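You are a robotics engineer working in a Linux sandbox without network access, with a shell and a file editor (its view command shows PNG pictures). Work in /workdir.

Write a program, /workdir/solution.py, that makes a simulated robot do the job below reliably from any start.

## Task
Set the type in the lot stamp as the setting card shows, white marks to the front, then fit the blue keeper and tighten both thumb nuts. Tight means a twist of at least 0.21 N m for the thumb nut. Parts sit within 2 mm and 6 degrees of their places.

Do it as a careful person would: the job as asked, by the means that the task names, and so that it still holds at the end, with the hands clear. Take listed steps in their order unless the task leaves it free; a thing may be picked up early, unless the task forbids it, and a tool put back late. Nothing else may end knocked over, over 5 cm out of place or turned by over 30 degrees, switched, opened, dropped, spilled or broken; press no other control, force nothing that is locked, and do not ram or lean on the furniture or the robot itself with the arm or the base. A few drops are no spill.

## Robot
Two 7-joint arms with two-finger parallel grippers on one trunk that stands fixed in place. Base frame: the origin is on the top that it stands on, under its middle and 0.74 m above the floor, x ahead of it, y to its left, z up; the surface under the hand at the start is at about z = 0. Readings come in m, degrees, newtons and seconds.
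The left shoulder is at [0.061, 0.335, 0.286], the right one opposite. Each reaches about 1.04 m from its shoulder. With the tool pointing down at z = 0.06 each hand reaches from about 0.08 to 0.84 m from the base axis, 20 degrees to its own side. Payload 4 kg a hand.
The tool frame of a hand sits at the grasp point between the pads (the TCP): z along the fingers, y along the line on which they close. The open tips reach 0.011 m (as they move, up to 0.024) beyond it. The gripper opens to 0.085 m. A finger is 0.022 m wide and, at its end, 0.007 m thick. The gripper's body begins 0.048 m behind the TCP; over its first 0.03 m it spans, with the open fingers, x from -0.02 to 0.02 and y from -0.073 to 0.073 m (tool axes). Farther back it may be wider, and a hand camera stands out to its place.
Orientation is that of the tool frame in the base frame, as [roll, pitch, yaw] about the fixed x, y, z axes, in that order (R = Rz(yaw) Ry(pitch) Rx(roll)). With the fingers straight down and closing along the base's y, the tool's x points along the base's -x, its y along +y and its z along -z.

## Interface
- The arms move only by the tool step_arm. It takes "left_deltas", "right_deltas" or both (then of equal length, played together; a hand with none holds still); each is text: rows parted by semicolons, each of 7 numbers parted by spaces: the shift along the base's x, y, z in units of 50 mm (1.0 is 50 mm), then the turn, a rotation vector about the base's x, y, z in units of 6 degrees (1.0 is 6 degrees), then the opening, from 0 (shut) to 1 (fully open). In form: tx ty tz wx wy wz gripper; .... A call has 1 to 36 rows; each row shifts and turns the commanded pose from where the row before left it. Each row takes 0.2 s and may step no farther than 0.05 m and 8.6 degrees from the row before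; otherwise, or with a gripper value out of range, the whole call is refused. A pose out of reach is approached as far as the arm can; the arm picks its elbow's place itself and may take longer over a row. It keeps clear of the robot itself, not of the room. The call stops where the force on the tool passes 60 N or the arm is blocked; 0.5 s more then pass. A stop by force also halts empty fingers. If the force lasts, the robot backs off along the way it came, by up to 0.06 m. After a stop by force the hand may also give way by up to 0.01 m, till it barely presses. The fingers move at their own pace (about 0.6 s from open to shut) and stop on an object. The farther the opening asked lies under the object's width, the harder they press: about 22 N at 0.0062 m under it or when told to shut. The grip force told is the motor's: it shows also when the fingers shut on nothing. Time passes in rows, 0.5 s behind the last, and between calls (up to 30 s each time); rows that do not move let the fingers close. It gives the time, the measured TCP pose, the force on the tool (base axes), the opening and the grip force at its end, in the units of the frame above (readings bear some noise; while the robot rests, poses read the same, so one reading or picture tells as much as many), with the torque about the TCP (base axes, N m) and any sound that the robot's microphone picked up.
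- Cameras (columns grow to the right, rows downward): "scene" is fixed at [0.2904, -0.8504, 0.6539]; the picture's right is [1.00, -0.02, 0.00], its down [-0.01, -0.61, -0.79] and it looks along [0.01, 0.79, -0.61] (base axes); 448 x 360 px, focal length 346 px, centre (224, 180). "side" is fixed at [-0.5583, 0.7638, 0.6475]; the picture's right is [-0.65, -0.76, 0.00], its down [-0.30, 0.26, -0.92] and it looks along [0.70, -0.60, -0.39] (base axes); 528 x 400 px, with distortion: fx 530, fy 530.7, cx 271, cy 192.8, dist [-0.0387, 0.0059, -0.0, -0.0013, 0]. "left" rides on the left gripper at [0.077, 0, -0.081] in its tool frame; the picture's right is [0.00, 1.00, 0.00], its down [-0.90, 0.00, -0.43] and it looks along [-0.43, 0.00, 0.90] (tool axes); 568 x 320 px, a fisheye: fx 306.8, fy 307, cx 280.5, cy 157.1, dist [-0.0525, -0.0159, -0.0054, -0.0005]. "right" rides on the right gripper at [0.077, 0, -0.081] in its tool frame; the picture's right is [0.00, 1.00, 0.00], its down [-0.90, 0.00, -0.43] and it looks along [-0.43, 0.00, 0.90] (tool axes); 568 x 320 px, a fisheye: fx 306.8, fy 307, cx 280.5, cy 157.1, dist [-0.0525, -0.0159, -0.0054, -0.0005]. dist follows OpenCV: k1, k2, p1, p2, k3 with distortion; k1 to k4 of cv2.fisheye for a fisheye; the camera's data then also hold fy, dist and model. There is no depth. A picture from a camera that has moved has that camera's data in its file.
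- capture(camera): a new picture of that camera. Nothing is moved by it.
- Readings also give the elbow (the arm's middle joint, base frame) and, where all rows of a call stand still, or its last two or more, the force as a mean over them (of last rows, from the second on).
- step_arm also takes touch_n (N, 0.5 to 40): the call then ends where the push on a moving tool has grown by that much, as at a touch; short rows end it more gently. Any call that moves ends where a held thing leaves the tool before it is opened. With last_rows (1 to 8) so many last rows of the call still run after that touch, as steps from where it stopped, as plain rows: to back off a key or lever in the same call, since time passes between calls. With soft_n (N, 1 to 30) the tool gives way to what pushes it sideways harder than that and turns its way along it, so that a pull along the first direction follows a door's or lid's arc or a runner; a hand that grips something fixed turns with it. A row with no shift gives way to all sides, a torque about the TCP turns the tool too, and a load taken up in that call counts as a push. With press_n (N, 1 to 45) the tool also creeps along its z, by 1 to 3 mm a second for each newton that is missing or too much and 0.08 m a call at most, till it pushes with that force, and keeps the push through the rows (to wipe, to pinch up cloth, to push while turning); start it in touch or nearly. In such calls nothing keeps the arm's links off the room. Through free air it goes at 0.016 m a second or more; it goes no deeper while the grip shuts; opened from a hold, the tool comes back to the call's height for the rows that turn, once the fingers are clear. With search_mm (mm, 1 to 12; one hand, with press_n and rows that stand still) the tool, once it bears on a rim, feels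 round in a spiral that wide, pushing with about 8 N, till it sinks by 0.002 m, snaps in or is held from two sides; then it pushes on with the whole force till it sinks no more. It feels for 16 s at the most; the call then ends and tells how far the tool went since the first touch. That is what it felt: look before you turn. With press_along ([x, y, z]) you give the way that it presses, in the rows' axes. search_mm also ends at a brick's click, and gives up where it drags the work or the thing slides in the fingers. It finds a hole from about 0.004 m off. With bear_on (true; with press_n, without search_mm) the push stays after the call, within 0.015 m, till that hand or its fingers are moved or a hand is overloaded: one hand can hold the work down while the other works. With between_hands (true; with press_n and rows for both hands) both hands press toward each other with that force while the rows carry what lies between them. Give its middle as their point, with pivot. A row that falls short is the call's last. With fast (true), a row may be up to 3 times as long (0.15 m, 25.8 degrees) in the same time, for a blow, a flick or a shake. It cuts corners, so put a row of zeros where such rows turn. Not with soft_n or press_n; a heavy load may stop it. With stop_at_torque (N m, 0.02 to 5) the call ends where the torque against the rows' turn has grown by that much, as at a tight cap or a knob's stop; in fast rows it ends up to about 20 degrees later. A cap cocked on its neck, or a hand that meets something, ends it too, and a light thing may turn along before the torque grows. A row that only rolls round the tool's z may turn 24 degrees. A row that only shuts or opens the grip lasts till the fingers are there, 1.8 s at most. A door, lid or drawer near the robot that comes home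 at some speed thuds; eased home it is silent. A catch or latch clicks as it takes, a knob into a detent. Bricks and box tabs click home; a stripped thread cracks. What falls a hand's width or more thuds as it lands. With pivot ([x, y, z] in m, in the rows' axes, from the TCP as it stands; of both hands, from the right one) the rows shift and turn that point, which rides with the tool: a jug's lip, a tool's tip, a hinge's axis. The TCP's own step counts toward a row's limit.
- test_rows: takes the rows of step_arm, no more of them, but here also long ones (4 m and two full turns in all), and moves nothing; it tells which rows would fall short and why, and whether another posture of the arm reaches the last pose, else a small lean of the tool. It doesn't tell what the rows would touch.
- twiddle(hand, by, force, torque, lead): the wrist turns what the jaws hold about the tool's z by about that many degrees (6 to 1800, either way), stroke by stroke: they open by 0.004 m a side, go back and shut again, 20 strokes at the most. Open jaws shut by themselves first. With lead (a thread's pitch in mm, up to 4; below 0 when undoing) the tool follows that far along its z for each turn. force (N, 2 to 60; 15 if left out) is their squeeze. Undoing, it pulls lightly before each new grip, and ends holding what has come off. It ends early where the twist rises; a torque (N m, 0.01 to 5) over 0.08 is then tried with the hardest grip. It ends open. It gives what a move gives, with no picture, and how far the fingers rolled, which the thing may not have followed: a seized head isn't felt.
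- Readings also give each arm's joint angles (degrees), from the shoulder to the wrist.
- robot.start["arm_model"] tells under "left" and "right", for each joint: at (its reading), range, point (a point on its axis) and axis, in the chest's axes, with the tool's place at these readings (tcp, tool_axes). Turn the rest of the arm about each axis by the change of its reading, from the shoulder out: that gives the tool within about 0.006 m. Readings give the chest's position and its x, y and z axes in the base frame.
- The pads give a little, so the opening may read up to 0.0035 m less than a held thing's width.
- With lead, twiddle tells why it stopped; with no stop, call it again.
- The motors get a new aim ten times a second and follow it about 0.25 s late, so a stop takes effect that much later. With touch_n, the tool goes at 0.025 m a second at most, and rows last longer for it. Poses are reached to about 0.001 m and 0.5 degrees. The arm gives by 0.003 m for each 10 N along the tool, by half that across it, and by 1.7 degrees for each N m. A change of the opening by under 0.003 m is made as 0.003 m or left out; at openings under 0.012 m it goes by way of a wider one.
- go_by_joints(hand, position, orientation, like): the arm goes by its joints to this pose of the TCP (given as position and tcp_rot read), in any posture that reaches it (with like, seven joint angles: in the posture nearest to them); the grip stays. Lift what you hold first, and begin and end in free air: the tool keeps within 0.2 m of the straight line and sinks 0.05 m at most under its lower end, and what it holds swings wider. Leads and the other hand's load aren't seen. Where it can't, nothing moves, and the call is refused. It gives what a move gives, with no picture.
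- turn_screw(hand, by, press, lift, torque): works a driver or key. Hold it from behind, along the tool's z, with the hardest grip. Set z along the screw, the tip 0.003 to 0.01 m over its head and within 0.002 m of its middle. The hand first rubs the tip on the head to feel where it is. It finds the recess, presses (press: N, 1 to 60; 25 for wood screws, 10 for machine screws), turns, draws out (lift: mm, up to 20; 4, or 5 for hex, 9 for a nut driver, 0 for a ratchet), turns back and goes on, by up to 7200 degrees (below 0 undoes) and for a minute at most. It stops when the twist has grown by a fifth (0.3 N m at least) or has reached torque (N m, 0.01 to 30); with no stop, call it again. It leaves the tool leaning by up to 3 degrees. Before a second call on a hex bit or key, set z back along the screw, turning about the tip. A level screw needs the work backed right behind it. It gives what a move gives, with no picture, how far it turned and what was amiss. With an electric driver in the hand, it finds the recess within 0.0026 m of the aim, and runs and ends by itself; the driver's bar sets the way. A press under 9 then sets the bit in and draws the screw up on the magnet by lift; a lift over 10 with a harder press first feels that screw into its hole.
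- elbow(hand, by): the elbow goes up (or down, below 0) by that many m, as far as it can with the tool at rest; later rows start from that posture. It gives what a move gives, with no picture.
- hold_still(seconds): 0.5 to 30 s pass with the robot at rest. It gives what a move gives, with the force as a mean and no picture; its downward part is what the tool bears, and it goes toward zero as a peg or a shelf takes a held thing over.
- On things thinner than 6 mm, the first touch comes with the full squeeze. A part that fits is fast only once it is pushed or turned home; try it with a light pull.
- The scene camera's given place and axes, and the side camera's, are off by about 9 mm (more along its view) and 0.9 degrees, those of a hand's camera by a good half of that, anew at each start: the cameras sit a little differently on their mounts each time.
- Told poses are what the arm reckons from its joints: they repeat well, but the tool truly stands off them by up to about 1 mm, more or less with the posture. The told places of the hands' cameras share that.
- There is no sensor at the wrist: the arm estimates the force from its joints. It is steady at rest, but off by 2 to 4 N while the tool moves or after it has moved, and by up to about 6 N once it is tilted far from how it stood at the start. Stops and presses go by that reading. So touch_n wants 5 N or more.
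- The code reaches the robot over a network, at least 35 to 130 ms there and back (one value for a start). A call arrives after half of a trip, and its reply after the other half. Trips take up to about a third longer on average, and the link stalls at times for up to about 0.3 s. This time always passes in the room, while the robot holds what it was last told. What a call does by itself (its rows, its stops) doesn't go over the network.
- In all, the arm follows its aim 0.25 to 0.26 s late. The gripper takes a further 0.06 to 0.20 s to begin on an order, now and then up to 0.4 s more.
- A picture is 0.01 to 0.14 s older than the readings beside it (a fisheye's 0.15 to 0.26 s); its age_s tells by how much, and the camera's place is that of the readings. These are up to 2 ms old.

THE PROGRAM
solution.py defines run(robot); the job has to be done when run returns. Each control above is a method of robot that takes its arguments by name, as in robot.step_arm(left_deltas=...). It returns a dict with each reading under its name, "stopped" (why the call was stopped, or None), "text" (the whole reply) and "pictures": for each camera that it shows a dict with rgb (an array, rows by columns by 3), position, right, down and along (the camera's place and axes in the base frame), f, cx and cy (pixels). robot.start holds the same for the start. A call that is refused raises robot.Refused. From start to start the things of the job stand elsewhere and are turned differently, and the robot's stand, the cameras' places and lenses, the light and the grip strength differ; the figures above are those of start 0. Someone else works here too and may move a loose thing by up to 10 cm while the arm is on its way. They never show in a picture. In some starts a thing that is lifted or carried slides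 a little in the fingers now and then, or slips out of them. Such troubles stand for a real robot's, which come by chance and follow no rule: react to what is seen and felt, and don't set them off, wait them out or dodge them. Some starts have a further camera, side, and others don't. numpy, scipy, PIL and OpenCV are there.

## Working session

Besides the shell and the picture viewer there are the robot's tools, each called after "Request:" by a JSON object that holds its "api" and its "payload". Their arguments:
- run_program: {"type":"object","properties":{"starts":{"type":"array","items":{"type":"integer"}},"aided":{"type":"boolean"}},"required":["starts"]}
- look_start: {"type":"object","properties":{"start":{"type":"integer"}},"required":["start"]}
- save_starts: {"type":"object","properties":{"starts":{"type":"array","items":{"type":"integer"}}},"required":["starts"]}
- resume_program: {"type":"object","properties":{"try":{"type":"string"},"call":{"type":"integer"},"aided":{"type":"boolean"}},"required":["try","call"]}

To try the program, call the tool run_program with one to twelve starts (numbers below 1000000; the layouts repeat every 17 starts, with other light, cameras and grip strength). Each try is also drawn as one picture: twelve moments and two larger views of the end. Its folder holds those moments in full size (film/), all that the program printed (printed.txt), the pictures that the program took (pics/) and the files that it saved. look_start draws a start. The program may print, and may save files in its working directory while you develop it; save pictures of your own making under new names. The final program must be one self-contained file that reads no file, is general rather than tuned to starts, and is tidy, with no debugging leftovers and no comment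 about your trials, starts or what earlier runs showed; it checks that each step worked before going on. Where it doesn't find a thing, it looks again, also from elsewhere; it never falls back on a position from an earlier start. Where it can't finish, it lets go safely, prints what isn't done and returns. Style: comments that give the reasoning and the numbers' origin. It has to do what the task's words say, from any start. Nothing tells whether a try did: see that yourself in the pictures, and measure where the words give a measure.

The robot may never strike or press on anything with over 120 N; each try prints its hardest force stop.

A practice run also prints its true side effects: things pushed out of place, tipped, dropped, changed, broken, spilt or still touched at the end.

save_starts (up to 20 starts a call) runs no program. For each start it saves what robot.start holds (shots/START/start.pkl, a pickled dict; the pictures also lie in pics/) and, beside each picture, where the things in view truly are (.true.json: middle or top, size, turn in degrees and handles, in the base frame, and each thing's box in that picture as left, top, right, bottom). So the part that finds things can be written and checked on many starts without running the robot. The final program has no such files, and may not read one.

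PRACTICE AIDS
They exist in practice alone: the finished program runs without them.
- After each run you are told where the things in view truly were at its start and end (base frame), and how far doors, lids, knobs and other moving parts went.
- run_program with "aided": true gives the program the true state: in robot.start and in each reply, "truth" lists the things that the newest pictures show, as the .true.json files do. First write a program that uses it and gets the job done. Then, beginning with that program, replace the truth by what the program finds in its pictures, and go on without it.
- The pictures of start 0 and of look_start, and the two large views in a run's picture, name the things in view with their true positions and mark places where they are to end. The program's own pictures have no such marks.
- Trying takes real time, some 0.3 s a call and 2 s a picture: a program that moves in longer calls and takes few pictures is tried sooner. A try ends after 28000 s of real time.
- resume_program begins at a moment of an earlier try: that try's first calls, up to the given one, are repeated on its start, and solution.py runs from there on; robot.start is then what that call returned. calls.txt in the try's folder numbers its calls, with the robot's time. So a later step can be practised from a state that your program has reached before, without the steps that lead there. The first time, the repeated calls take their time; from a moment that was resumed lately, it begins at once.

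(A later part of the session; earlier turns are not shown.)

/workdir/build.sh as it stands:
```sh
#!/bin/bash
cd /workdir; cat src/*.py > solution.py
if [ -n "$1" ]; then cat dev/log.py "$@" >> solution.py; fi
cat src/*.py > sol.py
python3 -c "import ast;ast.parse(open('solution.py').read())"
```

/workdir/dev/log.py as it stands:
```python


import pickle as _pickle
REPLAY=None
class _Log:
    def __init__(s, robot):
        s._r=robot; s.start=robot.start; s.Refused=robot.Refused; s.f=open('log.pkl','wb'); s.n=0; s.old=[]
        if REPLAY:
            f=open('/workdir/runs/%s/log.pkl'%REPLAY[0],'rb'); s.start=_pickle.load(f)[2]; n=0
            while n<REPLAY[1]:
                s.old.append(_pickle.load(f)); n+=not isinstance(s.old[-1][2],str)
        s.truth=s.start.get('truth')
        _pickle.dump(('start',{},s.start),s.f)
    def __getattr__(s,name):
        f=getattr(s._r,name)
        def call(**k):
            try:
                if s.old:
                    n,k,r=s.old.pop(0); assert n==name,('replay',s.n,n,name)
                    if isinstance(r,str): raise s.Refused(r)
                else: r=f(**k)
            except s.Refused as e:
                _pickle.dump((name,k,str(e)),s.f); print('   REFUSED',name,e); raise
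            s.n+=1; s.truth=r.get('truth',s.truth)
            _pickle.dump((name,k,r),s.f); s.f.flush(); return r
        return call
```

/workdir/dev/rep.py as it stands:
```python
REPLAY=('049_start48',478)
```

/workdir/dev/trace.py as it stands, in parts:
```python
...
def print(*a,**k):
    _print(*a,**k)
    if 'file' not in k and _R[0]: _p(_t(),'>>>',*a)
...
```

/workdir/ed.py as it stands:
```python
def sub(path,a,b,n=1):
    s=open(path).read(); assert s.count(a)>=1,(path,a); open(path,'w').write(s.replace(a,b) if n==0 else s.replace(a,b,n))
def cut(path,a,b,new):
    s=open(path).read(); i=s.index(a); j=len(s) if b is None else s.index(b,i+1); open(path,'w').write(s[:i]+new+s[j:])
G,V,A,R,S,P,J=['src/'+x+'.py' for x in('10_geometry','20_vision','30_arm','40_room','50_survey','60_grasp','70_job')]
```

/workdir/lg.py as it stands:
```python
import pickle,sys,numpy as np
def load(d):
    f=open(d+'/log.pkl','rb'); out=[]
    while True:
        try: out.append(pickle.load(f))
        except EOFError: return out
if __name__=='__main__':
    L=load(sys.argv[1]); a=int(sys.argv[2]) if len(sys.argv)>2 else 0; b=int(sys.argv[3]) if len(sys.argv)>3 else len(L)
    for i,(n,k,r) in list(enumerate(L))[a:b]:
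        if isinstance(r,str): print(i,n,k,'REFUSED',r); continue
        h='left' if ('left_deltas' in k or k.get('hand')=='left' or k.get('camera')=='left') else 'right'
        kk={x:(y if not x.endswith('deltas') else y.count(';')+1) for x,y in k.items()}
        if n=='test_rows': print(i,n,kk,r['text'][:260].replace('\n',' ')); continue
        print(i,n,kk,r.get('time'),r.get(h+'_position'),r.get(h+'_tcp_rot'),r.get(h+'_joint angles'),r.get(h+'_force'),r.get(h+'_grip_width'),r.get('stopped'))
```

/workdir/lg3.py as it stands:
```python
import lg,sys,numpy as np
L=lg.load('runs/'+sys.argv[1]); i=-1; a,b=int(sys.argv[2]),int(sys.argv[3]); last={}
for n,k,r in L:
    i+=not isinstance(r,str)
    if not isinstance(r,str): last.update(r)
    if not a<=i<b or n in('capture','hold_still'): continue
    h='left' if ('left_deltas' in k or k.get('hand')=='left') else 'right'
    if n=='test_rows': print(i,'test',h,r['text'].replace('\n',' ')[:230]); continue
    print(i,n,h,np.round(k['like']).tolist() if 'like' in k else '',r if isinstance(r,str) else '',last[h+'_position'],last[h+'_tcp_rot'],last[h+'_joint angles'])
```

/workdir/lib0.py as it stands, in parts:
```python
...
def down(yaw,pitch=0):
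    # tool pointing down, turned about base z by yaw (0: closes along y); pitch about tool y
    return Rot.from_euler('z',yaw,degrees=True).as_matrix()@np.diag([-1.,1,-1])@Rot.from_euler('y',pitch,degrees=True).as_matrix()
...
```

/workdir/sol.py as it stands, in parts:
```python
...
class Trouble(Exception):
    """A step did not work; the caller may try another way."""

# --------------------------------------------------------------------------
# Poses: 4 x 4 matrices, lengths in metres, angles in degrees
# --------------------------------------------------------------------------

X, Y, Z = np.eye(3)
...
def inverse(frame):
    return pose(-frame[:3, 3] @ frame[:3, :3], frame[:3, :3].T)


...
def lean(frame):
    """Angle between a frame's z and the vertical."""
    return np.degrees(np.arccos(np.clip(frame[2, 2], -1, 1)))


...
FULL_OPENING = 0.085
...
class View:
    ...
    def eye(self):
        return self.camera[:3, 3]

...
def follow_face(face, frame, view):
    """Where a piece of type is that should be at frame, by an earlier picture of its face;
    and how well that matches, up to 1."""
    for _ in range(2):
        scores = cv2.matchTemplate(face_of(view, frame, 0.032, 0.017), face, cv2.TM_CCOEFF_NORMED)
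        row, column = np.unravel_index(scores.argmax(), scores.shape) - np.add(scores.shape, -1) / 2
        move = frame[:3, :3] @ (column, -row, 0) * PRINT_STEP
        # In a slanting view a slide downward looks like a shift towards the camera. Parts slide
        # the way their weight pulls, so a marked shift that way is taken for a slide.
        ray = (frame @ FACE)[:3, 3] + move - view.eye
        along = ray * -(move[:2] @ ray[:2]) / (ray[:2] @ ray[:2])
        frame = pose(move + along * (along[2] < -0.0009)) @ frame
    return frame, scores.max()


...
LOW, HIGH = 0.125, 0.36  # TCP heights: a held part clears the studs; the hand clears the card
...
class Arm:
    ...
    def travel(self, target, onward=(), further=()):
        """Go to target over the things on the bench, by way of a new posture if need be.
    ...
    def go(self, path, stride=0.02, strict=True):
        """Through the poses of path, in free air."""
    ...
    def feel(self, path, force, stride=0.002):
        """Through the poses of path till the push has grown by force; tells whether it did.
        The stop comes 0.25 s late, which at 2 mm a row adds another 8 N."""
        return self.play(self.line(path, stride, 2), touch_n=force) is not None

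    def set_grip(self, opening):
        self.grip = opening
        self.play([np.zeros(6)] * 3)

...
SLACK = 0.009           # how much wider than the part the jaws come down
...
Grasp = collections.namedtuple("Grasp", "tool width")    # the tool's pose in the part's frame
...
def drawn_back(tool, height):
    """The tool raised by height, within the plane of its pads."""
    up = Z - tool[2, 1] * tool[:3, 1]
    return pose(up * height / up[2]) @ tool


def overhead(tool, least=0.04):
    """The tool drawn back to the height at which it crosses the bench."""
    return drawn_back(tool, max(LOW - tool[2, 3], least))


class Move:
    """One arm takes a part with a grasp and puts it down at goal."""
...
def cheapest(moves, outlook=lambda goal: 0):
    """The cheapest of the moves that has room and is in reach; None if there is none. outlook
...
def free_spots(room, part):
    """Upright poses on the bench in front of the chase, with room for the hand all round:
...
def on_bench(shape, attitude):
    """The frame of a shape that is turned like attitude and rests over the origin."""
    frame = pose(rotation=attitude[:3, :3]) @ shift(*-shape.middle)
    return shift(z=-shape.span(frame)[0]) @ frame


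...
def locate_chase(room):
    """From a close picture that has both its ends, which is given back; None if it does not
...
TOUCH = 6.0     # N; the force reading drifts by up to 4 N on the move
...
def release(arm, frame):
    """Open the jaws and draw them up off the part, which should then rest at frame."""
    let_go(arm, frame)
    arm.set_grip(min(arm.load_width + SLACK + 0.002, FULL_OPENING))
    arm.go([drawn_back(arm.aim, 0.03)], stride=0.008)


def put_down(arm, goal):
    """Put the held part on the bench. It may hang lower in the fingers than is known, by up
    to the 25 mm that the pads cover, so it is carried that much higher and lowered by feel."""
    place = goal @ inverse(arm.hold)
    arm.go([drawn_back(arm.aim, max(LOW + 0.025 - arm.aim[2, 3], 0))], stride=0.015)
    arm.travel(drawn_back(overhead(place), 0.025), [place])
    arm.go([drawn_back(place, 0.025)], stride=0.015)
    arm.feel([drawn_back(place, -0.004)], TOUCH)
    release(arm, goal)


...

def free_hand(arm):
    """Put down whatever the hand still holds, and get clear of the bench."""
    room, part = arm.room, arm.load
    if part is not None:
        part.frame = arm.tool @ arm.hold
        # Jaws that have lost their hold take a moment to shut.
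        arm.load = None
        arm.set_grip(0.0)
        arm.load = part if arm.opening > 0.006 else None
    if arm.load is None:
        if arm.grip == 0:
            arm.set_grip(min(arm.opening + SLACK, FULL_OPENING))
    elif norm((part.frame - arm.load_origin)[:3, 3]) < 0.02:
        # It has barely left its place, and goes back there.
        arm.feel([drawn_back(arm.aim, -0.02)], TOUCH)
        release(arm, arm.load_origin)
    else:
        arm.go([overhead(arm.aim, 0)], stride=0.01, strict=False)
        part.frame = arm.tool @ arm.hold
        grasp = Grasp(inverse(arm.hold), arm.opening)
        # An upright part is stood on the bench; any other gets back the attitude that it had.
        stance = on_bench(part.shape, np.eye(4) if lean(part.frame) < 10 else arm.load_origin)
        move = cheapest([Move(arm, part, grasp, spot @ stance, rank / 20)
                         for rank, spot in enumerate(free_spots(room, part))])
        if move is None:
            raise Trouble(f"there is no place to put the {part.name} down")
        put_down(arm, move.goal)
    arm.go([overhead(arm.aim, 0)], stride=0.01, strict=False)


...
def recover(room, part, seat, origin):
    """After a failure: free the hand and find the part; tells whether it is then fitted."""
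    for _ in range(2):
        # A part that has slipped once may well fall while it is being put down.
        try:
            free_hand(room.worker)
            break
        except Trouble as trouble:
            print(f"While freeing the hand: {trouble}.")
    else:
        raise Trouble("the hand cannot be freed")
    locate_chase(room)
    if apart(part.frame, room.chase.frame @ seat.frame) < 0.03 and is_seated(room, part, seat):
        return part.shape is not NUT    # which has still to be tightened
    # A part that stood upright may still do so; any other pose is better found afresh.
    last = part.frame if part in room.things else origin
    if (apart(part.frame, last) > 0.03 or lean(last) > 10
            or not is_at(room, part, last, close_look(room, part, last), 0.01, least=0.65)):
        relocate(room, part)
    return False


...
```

```bash
cd /workdir; grep -A22 "pocket 10" runs/053_start61/trace.txt | head -40 | cut -c1-200; python3 lg3.py 053_start61 425 470 | cut -c1-330
```

```text
 827.4 #441 next_move == pocket 10 spacer left 30/30 DETOUR
 840.7 #445 confirm True (350.8 -66.6 0.0|-175.5 0.0) sup 0.94 like 1.00
 845.8 #449 confirm True (351.0 -65.5 0.0|-174.8 0.0) sup 0.90 like 0.77
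 850.3 #452 lift hold (9.4 -0.0 -39.6|-23.5 -23.5 87.8) w 13.9
 852.0 #454 put_down TROUBLE the left arm did not arrive: it fell short
 852.0 #454 >>> Trying again for pocket 10: the left arm did not arrive: it fell short.
 855.8 #458 put_down TROUBLE the left arm did not arrive: it fell short
 855.8 #458 free_hand TROUBLE the left arm did not arrive: it fell short
 855.8 #458 >>> While freeing the hand: the left arm did not arrive: it fell short.
 859.6 #462 put_down TROUBLE the left arm did not arrive: it fell short
 859.6 #462 free_hand TROUBLE the left arm did not arrive: it fell short
 859.6 #462 >>> While freeing the hand: the left arm did not arrive: it fell short.
 859.6 #462 recover TROUBLE the hand cannot be freed
 859.6 #462 install TROUBLE the hand cannot be freed
 859.6 #462 >>> Stopped, because the hand cannot be freed. Not done: pocket 10, pocket 11, pocket 12, the keeper, the left thumb nut, the right thumb nut.
 863.4 #466 put_down TROUBLE the left arm did not arrive: it fell short
 863.4 #466 free_hand TROUBLE the left arm did not arrive: it fell short
 863.4 #466 >>> The left hand is not clear: the left arm did not arrive: it fell short.
 864.2 #467 free_hand 
425 step_arm left   [0.5688, 0.4342, 0.0465] [-179.9, 0.2, -133.8] [-27.3, 48.8, -26.6, 89.8, 27.2, 47.6, 123.8]
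426 step_arm left   [0.5689, 0.4351, 0.0617] [-179.9, 0.2, -133.8] [-27.8, 47.5, -27.3, 89.2, 26.5, 49.5, 124.5]
427 step_arm left   [0.5687, 0.4342, 0.1257] [179.5, 0.0, -133.8] [-28.7, 42.5, -29.9, 85.5, 23.7, 58.6, 126.6]
428 test left every row is in reach
429 step_arm left   [0.3537, 0.106, 0.1266] [179.8, 0.1, -135.2] [13.6, 26.8, -31.9, 115.1, 20.3, 43.6, 77.6]
432 step_arm left   [0.3542, 0.1064, 0.0737] [-179.7, 0.3, -134.7] [17.8, 32.5, -26.7, 119.0, 26.2, 33.9, 71.8]
435 step_arm left   [0.3543, 0.1061, 0.0702] [179.7, 0.0, -135.2] [17.7, 33.4, -26.9, 118.4, 26.3, 34.3, 72.3]
436 step_arm left   [0.3541, 0.1058, 0.0587] [179.8, 0.0, -135.2] [18.7, 34.7, -25.6, 119.1, 27.6, 32.1, 71.1]
437 step_arm left   [0.354, 0.1058, 0.0587] [179.8, 0.0, -135.0] [18.6, 34.7, -25.6, 119.1, 27.6, 32.1, 70.9]
438 step_arm left   [0.355, 0.1064, 0.0585] [179.8, 0.0, -135.0] [18.5, 34.8, -25.6, 119.0, 27.7, 32.2, 71.0]
439 step_arm left   [0.3545, 0.1069, 0.0882] [179.8, 0.0, -135.0] [15.9, 31.2, -29.0, 117.7, 24.6, 37.1, 73.6]
442 test left every row is in reach
443 step_arm left   [0.101, -0.0689, 0.1248] [179.8, 30.1, -43.5] [99.5, 50.1, 47.8, 88.2, -39.9, 90.4, 2.1]
446 step_arm left   [0.1, -0.0707, 0.0662] [-179.8, 30.1, -40.1] [98.2, 55.5, 45.8, 90.6, -44.6, 84.6, 2.9]
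447 step_arm left   [0.0999, -0.0716, 0.0388] [-179.9, 30.1, -40.1] [97.3, 58.1, 44.1, 90.8, -46.0, 81.9, 3.9]
450 step_arm left   [0.1, -0.0716, 0.039] [-179.9, 30.0, -40.1] [97.4, 58.1, 44.1, 90.8, -46.0, 81.9, 3.9]
451 step_arm left   [0.1003, -0.0717, 0.0538] [-179.9, 30.0, -40.1] [97.6, 56.5, 44.5, 90.7, -44.9, 83.0, 3.1]
452 step_arm left   [0.1001, -0.0715, 0.1252] [-179.9, 29.9, -40.2] [99.3, 49.9, 48.1, 88.6, -41.0, 90.2, -0.2]
453 step_arm left   [0.0994, -0.0711, 0.144] [-179.9, 30.0, -40.1] [99.5, 48.1, 48.3, 87.8, -39.8, 92.0, -1.5]
454 step_arm left   [0.0995, -0.071, 0.1436] [-179.9, 30.0, -40.1] [99.4, 48.2, 48.3, 87.8, -39.8, 92.0, -1.5]
455 step_arm left   [0.0995, -0.0711, 0.1437] [-179.9, 30.0, -40.1] [99.4, 48.2, 48.3, 87.8, -39.8, 92.0, -1.5]
456 step_arm left   [0.0995, -0.071, 0.1437] [-179.9, 30.0, -40.1] [99.4, 48.2, 48.3, 87.8, -39.8, 92.0, -1.5]
457 step_arm left   [0.0995, -0.071, 0.1437] [-179.9, 30.0, -40.1] [99.4, 48.2, 48.3, 87.8, -39.8, 92.0, -1.5]
458 step_arm left   [0.0995, -0.071, 0.1437] [-179.9, 30.0, -40.1] [99.4, 48.2, 48.3, 87.8, -39.8, 92.0, -1.5]
459 step_arm left   [0.0994, -0.071, 0.1437] [-179.9, 30.0, -40.1] [99.4, 48.2, 48.3, 87.8, -39.8, 92.0, -1.5]
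460 step_arm left   [0.0995, -0.071, 0.1437] [-179.9, 30.0, -40.1] [99.4, 48.2, 48.3, 87.8, -39.8, 92.0, -1.5]
461 step_arm left   [0.0995, -0.071, 0.1437] [-179.9, 30.0, -40.1] [99.4, 48.2, 48.3, 87.8, -39.8, 92.0, -1.5]
462 step_arm left   [0.0994, -0.071, 0.1437] [-179.9, 30.0, -40.1] [99.4, 48.2, 48.3, 87.8, -39.8, 92.0, -1.5]
463 step_arm left   [0.0994, -0.071, 0.1437] [-179.9, 30.0, -40.1] [99.4, 48.2, 48.3, 87.8, -39.8, 92.0, -1.5]
464 step_arm left   [0.0994, -0.071, 0.1437] [-179.9, 30.0, -40.1] [99.4, 48.2, 48.3, 87.8, -39.8, 92.0, -1.5]
465 step_arm left   [0.0995, -0.071, 0.1437] [-179.9, 30.0, -40.1] [99.4, 48.2, 48.3, 87.8, -39.8, 92.0, -1.5]
466 step_arm left   [0.0995, -0.071, 0.1437] [-179.9, 30.0, -40.1] [99.4, 48.2, 48.3, 87.8, -39.8, 92.0, -1.5]
467 step_arm right   [0.3026, -0.1903, 0.359] [179.9, 0.1, -69.6] [67.1, -6.3, 33.3, 101.9, 3.4, 83.5, -103.9]
468 step_arm right   [0.3026, -0.1902, 0.359] [179.9, 0.1, -69.6] [67.1, -6.3, 33.3, 101.9, 3.4, 83.5, -103.9]
```

View /workdir/runs/053_start61/film.png

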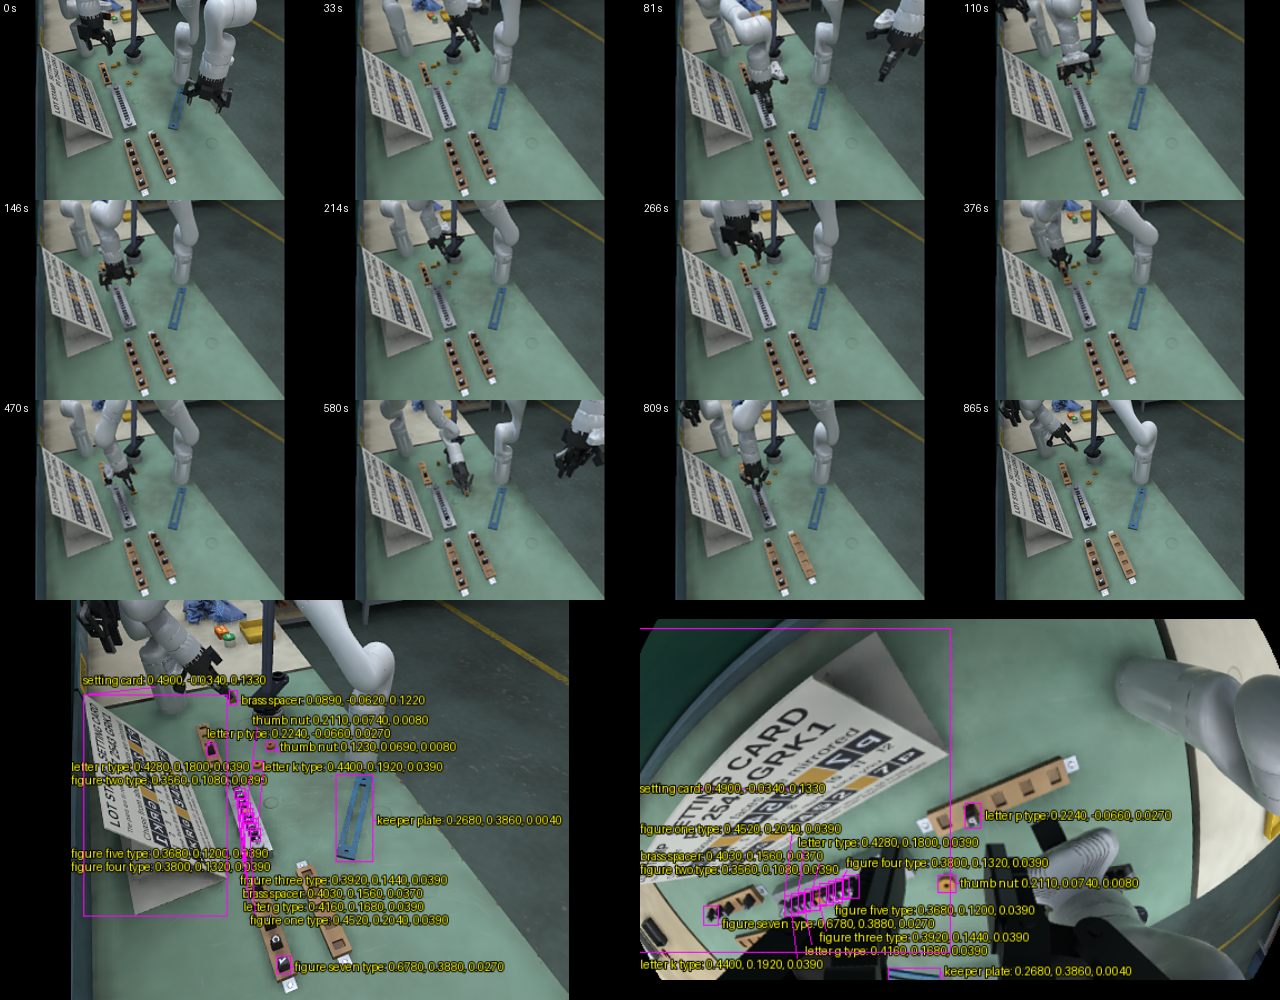

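```bash
cd /workdir && python3 - <<'E'
import lg,numpy as np
L=lg.load('runs/053_start61'); i=-1
for n,k,r in L:
    i+=not isinstance(r,str)
    if i in(453,454) and n=='step_arm':
        print(i,{a:(b[:200] if isinstance(b,str) else b) for a,b in k.items()}); print('   ',r['text'])
E
grep -B3 -A30 "pocket 5" runs/053_start61/trace.txt | cut -c1-200 | head -70
```

```text
453 {'left_deltas': '-0.00015 -0.00017 0.24960 0.00000 0.00000 0.00000 0.00000;-0.00015 -0.00017 0.24960 0.00000 0.00000 0.00000 0.00000'}
    time: 851.3
left_position: [0.0994, -0.0711, 0.144]
left_tcp_rot: [-179.9, 30.0, -40.1]
left_force: [1.4, 0.3, -0.6]
left_moment: [-0.04, 0.03, -0.01]
left_grip_width: 0.0139
left_gripper_force: 32.4
left_joint angles: [99.5, 48.1, 48.3, 87.8, -39.8, 92.0, -1.5]
left_elbow: [0.0149, 0.0167, 0.5628]
left hand out of reach, approached as far as the arm can: row 2 (row 2: the arm would meet the other arm; short by 0.006 m and 0.0 degrees)
right_position: [0.3026, -0.1902, 0.359]
right_tcp_rot: [179.9, 0.1, -69.6]
right_force: [2.0, -0.6, -0.9]
right_moment: [0.27, 0.33, 0.06]
right_grip_width: 0.0313
right_gripper_force: 0.1
right_joint angles: [67.1, -6.3, 33.3, 101.9, 3.4, 83.5, -103.9]
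right_elbow: [0.049, -0.3719, 0.7042]
left joints allow a turn about the tool's z of: [150.0, 0.0]
chest position: [0.0001, -0.0, 0.2858]
chest axes: [[1.0, 0.0, 0.0], [0.0, 1.0, 0.0], [0.0, 0.0, 1.0]]
454 {'left_deltas': '0.01050 -0.00378 0.12000 -0.00441 0.00373 -0.02410 0.00000'}
    time: 852.0
left_position: [0.0995, -0.071, 0.1436]
left_tcp_rot: [-179.9, 30.0, -40.1]
left_force: [1.6, 0.4, -0.5]
left_moment: [-0.05, 0.03, -0.01]
left_grip_width: 0.0139
left_gripper_force: 31.9
left_joint angles: [99.4, 48.2, 48.3, 87.8, -39.8, 92.0, -1.5]
left_elbow: [0.015, 0.016, 0.5633]
left hand out of reach, approached as far as the arm can: row 1 (row 1: the arm would meet the other arm; short by 0.006 m and 0.0 degrees)
right_position: [0.3026, -0.1902, 0.359]
right_tcp_rot: [179.9, 0.1, -69.6]
right_force: [2.0, -0.6, -0.9]
right_moment: [0.26, 0.35, 0.07]
right_grip_width: 0.0313
right_gripper_force: 0.1
right_joint angles: [67.1, -6.3, 33.3, 101.9, 3.4, 83.5, -103.9]
right_elbow: [0.049, -0.3719, 0.7042]
left joints allow a turn about the tool's z of: [150.0, 0.0]
chest position: [0.0001, -0.0, 0.2858]
chest axes: [[1.0, 0.0, 0.0], [0.0, 1.0, 0.0], [0.0, 0.0, 1.0]]
 426.9 #229 sight_seat sup 0.58 0.73 0.30 0.33 chase (385.5, 138.4, -134.97)
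 430.3 #230 insert (-41.6 0.0 20.1|-0.2 0.1) F [-0.3, -1.0, -0.2]
 434.3 #234 confirm True (-42.4 0.1 20.0|0.0 0.0) sup 0.72 like 0.81
 434.3 #234 next_move == pocket 5 spacer left 15/15 DETOUR
 443.6 #238 confirm True (343.1 -16.3 10.0|-5.6 90.0) sup 0.86 like 1.00
 448.7 #242 confirm True (343.6 -15.4 10.0|-5.2 90.0) sup 0.80 like 0.70
 453.6 #245 lift hold (11.6 -0.0 -15.3|80.1 -80.1 -61.6) w 13.9
 467.8 #252 put_down 
 467.8 #252 next_move == pocket 5 spacer right 30/60 DETOUR
 493.1 #260 confirm True (80.3 -65.7 10.0|0.3 90.0) sup 0.95 like 1.00
 499.9 #264 confirm False (80.3 -65.7 10.0|0.3 90.0) sup 0.07 like 
 501.6 #265 >>> Trying again for pocket 5: the fingers did not close on the spacer.
 505.6 #267 free_hand 
 508.8 #271 locate_chase sup 0.96 0.97 0.96 0.97 (384.8, 138.5, -134.95)
 514.4 #275 look_down [ 0.03 -0.11  0.  ]
 517.8 #279 look_down [ 0.13 -0.05  0.  ]
 517.8 #279 sightings n=2 0.44(5 -75 12) 0.11(-5 125 60)
 529.5 #287 recognise SPACER n=2 cov 0.86 sup 0.89 (6.9 -59.7 10.0|-1.1 90.0)
 529.5 #287 relocate 
 529.5 #287 recover 
 529.5 #287 next_move == pocket 5 spacer right 45/45 DETOUR
 552.9 #295 confirm True (6.8 -59.9 10.0|-1.4 90.0) sup 0.98 like 1.00
 557.8 #299 confirm True (6.8 -59.4 10.0|-0.7 90.0) sup 0.54 like 1.00
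 562.9 #302 lift hold (6.6 -0.0 -30.5|35.3 -35.3 -84.9) w 13.9
 583.1 #310 put_down 
 583.1 #310 next_move == pocket 5 spacer right 0/0 
 597.4 #316 confirm True (39.3 -140.8 0.0|-89.3 0.0) sup 0.93 like 1.00
 602.5 #320 confirm True (39.6 -141.3 0.0|-89.0 0.0) sup 0.92 like 1.00
 607.2 #323 lift hold (-3.7 -0.0 -38.5|0.0 -0.0 -180.0) w 20.0
 618.9 #328 sight_load (-27.3 -1.2 87.1|179.9 0.5) hold (-4.2 -0.2 -38.5|-0.3 0.0 -179.9) sup 0.84 like 1.00
 618.9 #328 sight_seat sup 0.85 0.83 0.83 0.83 chase (385.1, 138.6, -135.0)
 622.0 #331 sight_load (-25.7 -0.9 36.9|179.9 0.6) hold (-4.2 -0.3 -38.5|0.5 -0.0 180.0) sup 0.77 like 1.00
 622.0 #331 sight_seat sup 0.81 0.86 0.39 0.85 chase (385.0, 138.6, -134.97)
 625.1 #332 insert (-25.9 -0.5 20.0|179.8 0.1) F [0.5, -3.2, 7.5]
 630.4 #337 confirm True (-25.2 -0.4 20.0|-0.1 0.0) sup 0.94 like 1.00
 630.4 #337 next_move == pocket 6 piece of type left 0/0 
 632.8 #338 call right elbow  
 657.2 #345 confirm True (-300.0 -79.6 8.0|0.1 0.0) sup 0.78 like 0.83
 662.2 #349 confirm True (-299.8 -79.6 8.0|0.8 0.0) sup 0.81 like 0.90
 666.8 #352 lift hold (-2.2 -0.0 -39.7|0.0 -0.1 0.0) w 20.0
 676.6 #356 sight_load (-7.5 0.0 84.9|-0.0 0.4) hold (-1.7 -0.2 -39.7|0.0 -0.1 0.0) sup  like 0.84
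 676.6 #356 sight_seat sup 0.97 0.79 0.78 0.79 chase (385.8, 138.5, -134.95)
 679.6 #359 sight_load (-8.9 0.6 36.8|0.0 0.2) hold (-2.2 -0.2 -39.7|-0.0 -0.1 0.0) sup  like 0.99
 679.6 #359 sight_seat sup 0.47 0.79 0.72 0.53 chase (385.6, 138.3, -134.99)
 688.1 #361 wiggle 0.0014 (-8.2 0.3 20.0|-0.0 0.2)
 689.5 #362 insert (-8.0 0.3 20.1|-0.0 0.1) F [-2.6, -1.3, 1.3]
 693.5 #366 confirm True (-8.0 0.2 20.0|-0.1 0.0) sup 0.78 like 0.81
 693.5 #366 next_move == pocket 7 piece of type left 0/0 
 701.7 #370 confirm True (-257.8 -80.0 8.0|1.3 0.0) sup 0.75 like 0.82
 706.8 #374 confirm True (-257.5 -80.1 8.0|1.0 0.0) sup 0.83 like 0.88
 711.3 #377 lift hold (-2.2 -0.0 -38.8|-0.0 -0.1 0.0) w 20.0
 721.1 #381 sight_load (9.8 -0.2 86.8|0.1 0.5) hold (-1.7 -0.2 -38.8|-0.0 -0.1 -0.0) sup  like 0.95
 721.1 #381 sight_seat sup 0.90 0.79 0.80 0.80 chase (385.6, 138.3, -134.95)
 724.1 #384 sight_load (8.7 0.2 37.5|0.1 0.2) hold (-1.7 -0.2 -38.8|0.0 -0.1 -0.0) sup  like 0.96
 724.1 #384 sight_seat sup 0.54 0.77 0.54 0.54 chase (385.8, 138.3, -134.96)
 732.4 #386 wiggle 0.0014 (9.4 0.3 20.1|-0.2 0.1)
```

```bash
cd /workdir && cp -r src src_bak8 && cat > e.py <<'E'
from ed import *
sub(J,'''    to the 25 mm that the pads cover, so it is carried that much higher and lowered by feel."""
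    place = goal @ inverse(arm.hold)
    arm.go([drawn_back(arm.aim, max(LOW + 0.025 - arm.aim[2, 3], 0))], stride=0.015)
    arm.travel(drawn_back(overhead(place), 0.025), [place])
''','''    to the 25 mm that the pads cover, so it is carried that much higher, as far as the other arm
    leaves room for that, and lowered by feel."""
    place = goal @ inverse(arm.hold)
    arm.go([drawn_back(arm.aim, max(LOW + 0.025 - arm.aim[2, 3], 0))], stride=0.015, strict=False)
    arm.travel(drawn_back(overhead(place), np.clip(arm.aim[2, 3] - LOW, 0, 0.025)), [place])
''')
cut(J,'def free_hand(arm):','''

# --------------------------------------------------------------------------
# The job''','''def unload(arm, last_resort):
    """Put down whatever the hand still holds; as a last resort, where it came from."""
    room, part = arm.room, arm.load
    if part is not None:
        part.frame = arm.tool @ arm.hold
        # Jaws that have lost their hold take a moment to shut.
        arm.load = None
        arm.set_grip(0.0)
        arm.load = part if arm.opening > 0.006 else None
    if arm.load is None:
        if arm.grip == 0:
            arm.set_grip(min(arm.opening + SLACK, FULL_OPENING))
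    elif norm((part.frame - arm.load_origin)[:3, 3]) < 0.02:
        # It has barely left its place, and goes back there.
        arm.feel([drawn_back(arm.aim, -0.02)], TOUCH)
        release(arm, arm.load_origin)
    elif last_resort:
        put_down(arm, arm.load_origin)
    else:
        arm.go([overhead(arm.aim, 0)], stride=0.01, strict=False)
        part.frame = arm.tool @ arm.hold
        grasp = Grasp(inverse(arm.hold), arm.opening)
        # An upright part is stood on the bench; any other gets back the attitude that it had.
        stance = on_bench(part.shape, np.eye(4) if lean(part.frame) < 10 else arm.load_origin)
        move = cheapest([Move(arm, part, grasp, spot @ stance, rank / 20)
                         for rank, spot in enumerate(free_spots(room, part))])
        if move is None:
            raise Trouble(f"there is no place to put the {part.name} down")
        put_down(arm, move.goal)


def free_hand(arm):
    """Get the hand empty and clear of the bench."""
    # A part that has slipped once may well fall while it is being put down.
    for last_resort in (False, False, False, True):
        try:
            unload(arm, last_resort)
            arm.go([overhead(arm.aim, 0)], stride=0.01, strict=False)
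            return
        except Trouble as trouble:
            print(f"While freeing the hand: {trouble}.")
    raise Trouble("the hand cannot be freed")
''')
sub(J,'''    for _ in range(2):
        # A part that has slipped once may well fall while it is being put down.
        try:
            free_hand(room.worker)
            break
        except Trouble as trouble:
            print(f"While freeing the hand: {trouble}.")
    else:
        raise Trouble("the hand cannot be freed")
    locate_chase(room)
''','''    free_hand(room.worker)
    locate_chase(room)
''')
E
python3 e.py && echo "REPLAY=('053_start61',452)" > dev/rep.py && ./build.sh dev/trace.py dev/rep.py && python3 lint.py
```

```text
line 2515 107 s._r=robot; s.start=robot.start; s.Refused=robot.Refused; s.
line 2540 108 F=inverse(_R[0].chase.frame)@F; return '(%.1f %.1f %.1f|%.1f
line 2541 111 def _six(F): return '(%.1f %.1f %.1f|%.1f %.1f %.1f)'%(*(F[:
line 2566 121 _wrap('calibrate',lambda r,arm,c,v,*o:'%s n=%d sup %.2f %s'%
line 2567 154 _wrap('recognise',lambda r,sh,p,v,*a:(_L.clear(),'%s n=%d co
line 2568 242 _wrap('sightings',lambda r,room,v,sh:'n=%d '%len(v)+' '.join
line 2573 125 _wrap('sight_load',lambda r,arm,*a:'%s hold %s %s %s'%(_c(ar
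line 2574 159 _wrap('sight_seat',lambda r,arm,*a:'%s chase %s'%(_last('sup
line 2576 153 _wrap('locate_chase',lambda r,room:'%s %s'%(_last('sup'),(*(
line 2577 397 _wrap('next_move',lambda r,room,part,seat:'== %s %s %s %d/%d
line 2578 104 _wrap('insert',lambda r,move,seat:'%s F %s'%(_c(move.arm.too
line 2580 185 for _n in('reach_round','put_down','tighten','free_hand','re
line 2581 190 _wrap('call',lambda r,arm,c,**k:'%s %s %s %s'%(arm.name,c,(r
line 2587 123 _p(_t(),'raw1',np.sort(S[0])[::-1][:3].round(2)); _p(_t(),'s
line 2593 114 try: return ('KPR??'[round((x-.216)/.042)] if x>0 else ('123
line 2595 154 _wrap('survey',lambda r,room:''.join('_' if p.shape is SPACE
line 2596 229 _wrap('find_front',lambda r,room,p,v:'%s %.2f %s'%(_c(p.fram
line 2601 110 _wrap('marking',lambda r,f,v,o:_M.append('%s/%.2f'%(_last('l
unused local match cover
unused import time
unused def __getattr__
2604 lines
```

Request:
{"api": "resume_program", "payload": {"try": "053_start61", "call": 452}}

```text
start 61: the program ran to its end; ended at 1632 s after 209 calls; force stops 0; side effects: none; picture: runs/054_start61/film.png
truly, at the start (base frame, m): letter p type middle [0.224, -0.066, 0.027], turned -135.0 degrees; figure seven type middle [0.678, 0.388, 0.027], turned -135.0 degrees; brass spacer middle [0.09, -0.063, 0.017], turned -131.0 degrees; figure two type middle [0.571, 0.436, 0.027], turned -135.0 degrees; figure five type middle [0.482, 0.347, 0.027], turned -135.0 degrees; figure four type middle [0.511, 0.377, 0.027], turned -135.0 degrees; figure three type middle [0.541, 0.406, 0.027], turned -135.0 degrees; brass spacer middle [0.12, -0.08, 0.01], turned 40.0 degrees; letter g type middle [0.589, 0.299, 0.027], turned -135.0 degrees; letter r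 type middle [0.194, -0.096, 0.027], turned -135.0 degrees; letter k type middle [0.254, -0.036, 0.027], turned -135.0 degrees; figure one type middle [0.6, 0.466, 0.027], turned -135.0 degrees; keeper plate middle [0.268, 0.386, 0.004], turned 9.0 degrees; thumb nut middle [0.211, 0.074, 0.008], turned -155.0 degrees; thumb nut middle [0.123, 0.069, 0.008], turned 55.0 degrees; setting card middle [0.49, -0.034, 0.133], turned -131.0 degrees
truly, at the end (base frame, m): letter p type middle [0.32, 0.072, 0.039], turned -135.0 degrees; figure seven type middle [0.332, 0.084, 0.039], turned -135.0 degrees; brass spacer middle [0.344, 0.096, 0.037], turned 45.0 degrees; figure two type middle [0.356, 0.108, 0.039], turned -135.0 degrees; figure five type middle [0.368, 0.12, 0.039], turned -135.0 degrees; figure four type middle [0.38, 0.132, 0.039], turned -135.0 degrees; figure three type middle [0.392, 0.144, 0.039], turned -135.0 degrees; brass spacer middle [0.403, 0.156, 0.037], turned -135.0 degrees; letter g type middle [0.416, 0.168, 0.039], turned -136.0 degrees; letter r type middle [0.428, 0.18, 0.039], turned -135.0 degrees; letter k type middle [0.44, 0.192, 0.039], turned -135.0 degrees; figure one type middle [0.452, 0.204, 0.039], turned -135.0 degrees; keeper plate middle [0.386, 0.138, 0.05], turned -135.0 degrees; thumb nut middle [0.299, 0.052, 0.062], turned 50.0 degrees; thumb nut middle [0.472, 0.224, 0.062], turned -101.0 degrees; type chase middle [0.386, 0.138, 0.033], turned -135.0 degrees
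Trying again for pocket 5: the fingers did not close on the spacer.
The stamp is set, the keeper is on and both nuts are tight.
```

```bash
cd /workdir && ./build.sh dev/trace.py
```

```text
(no output)
```

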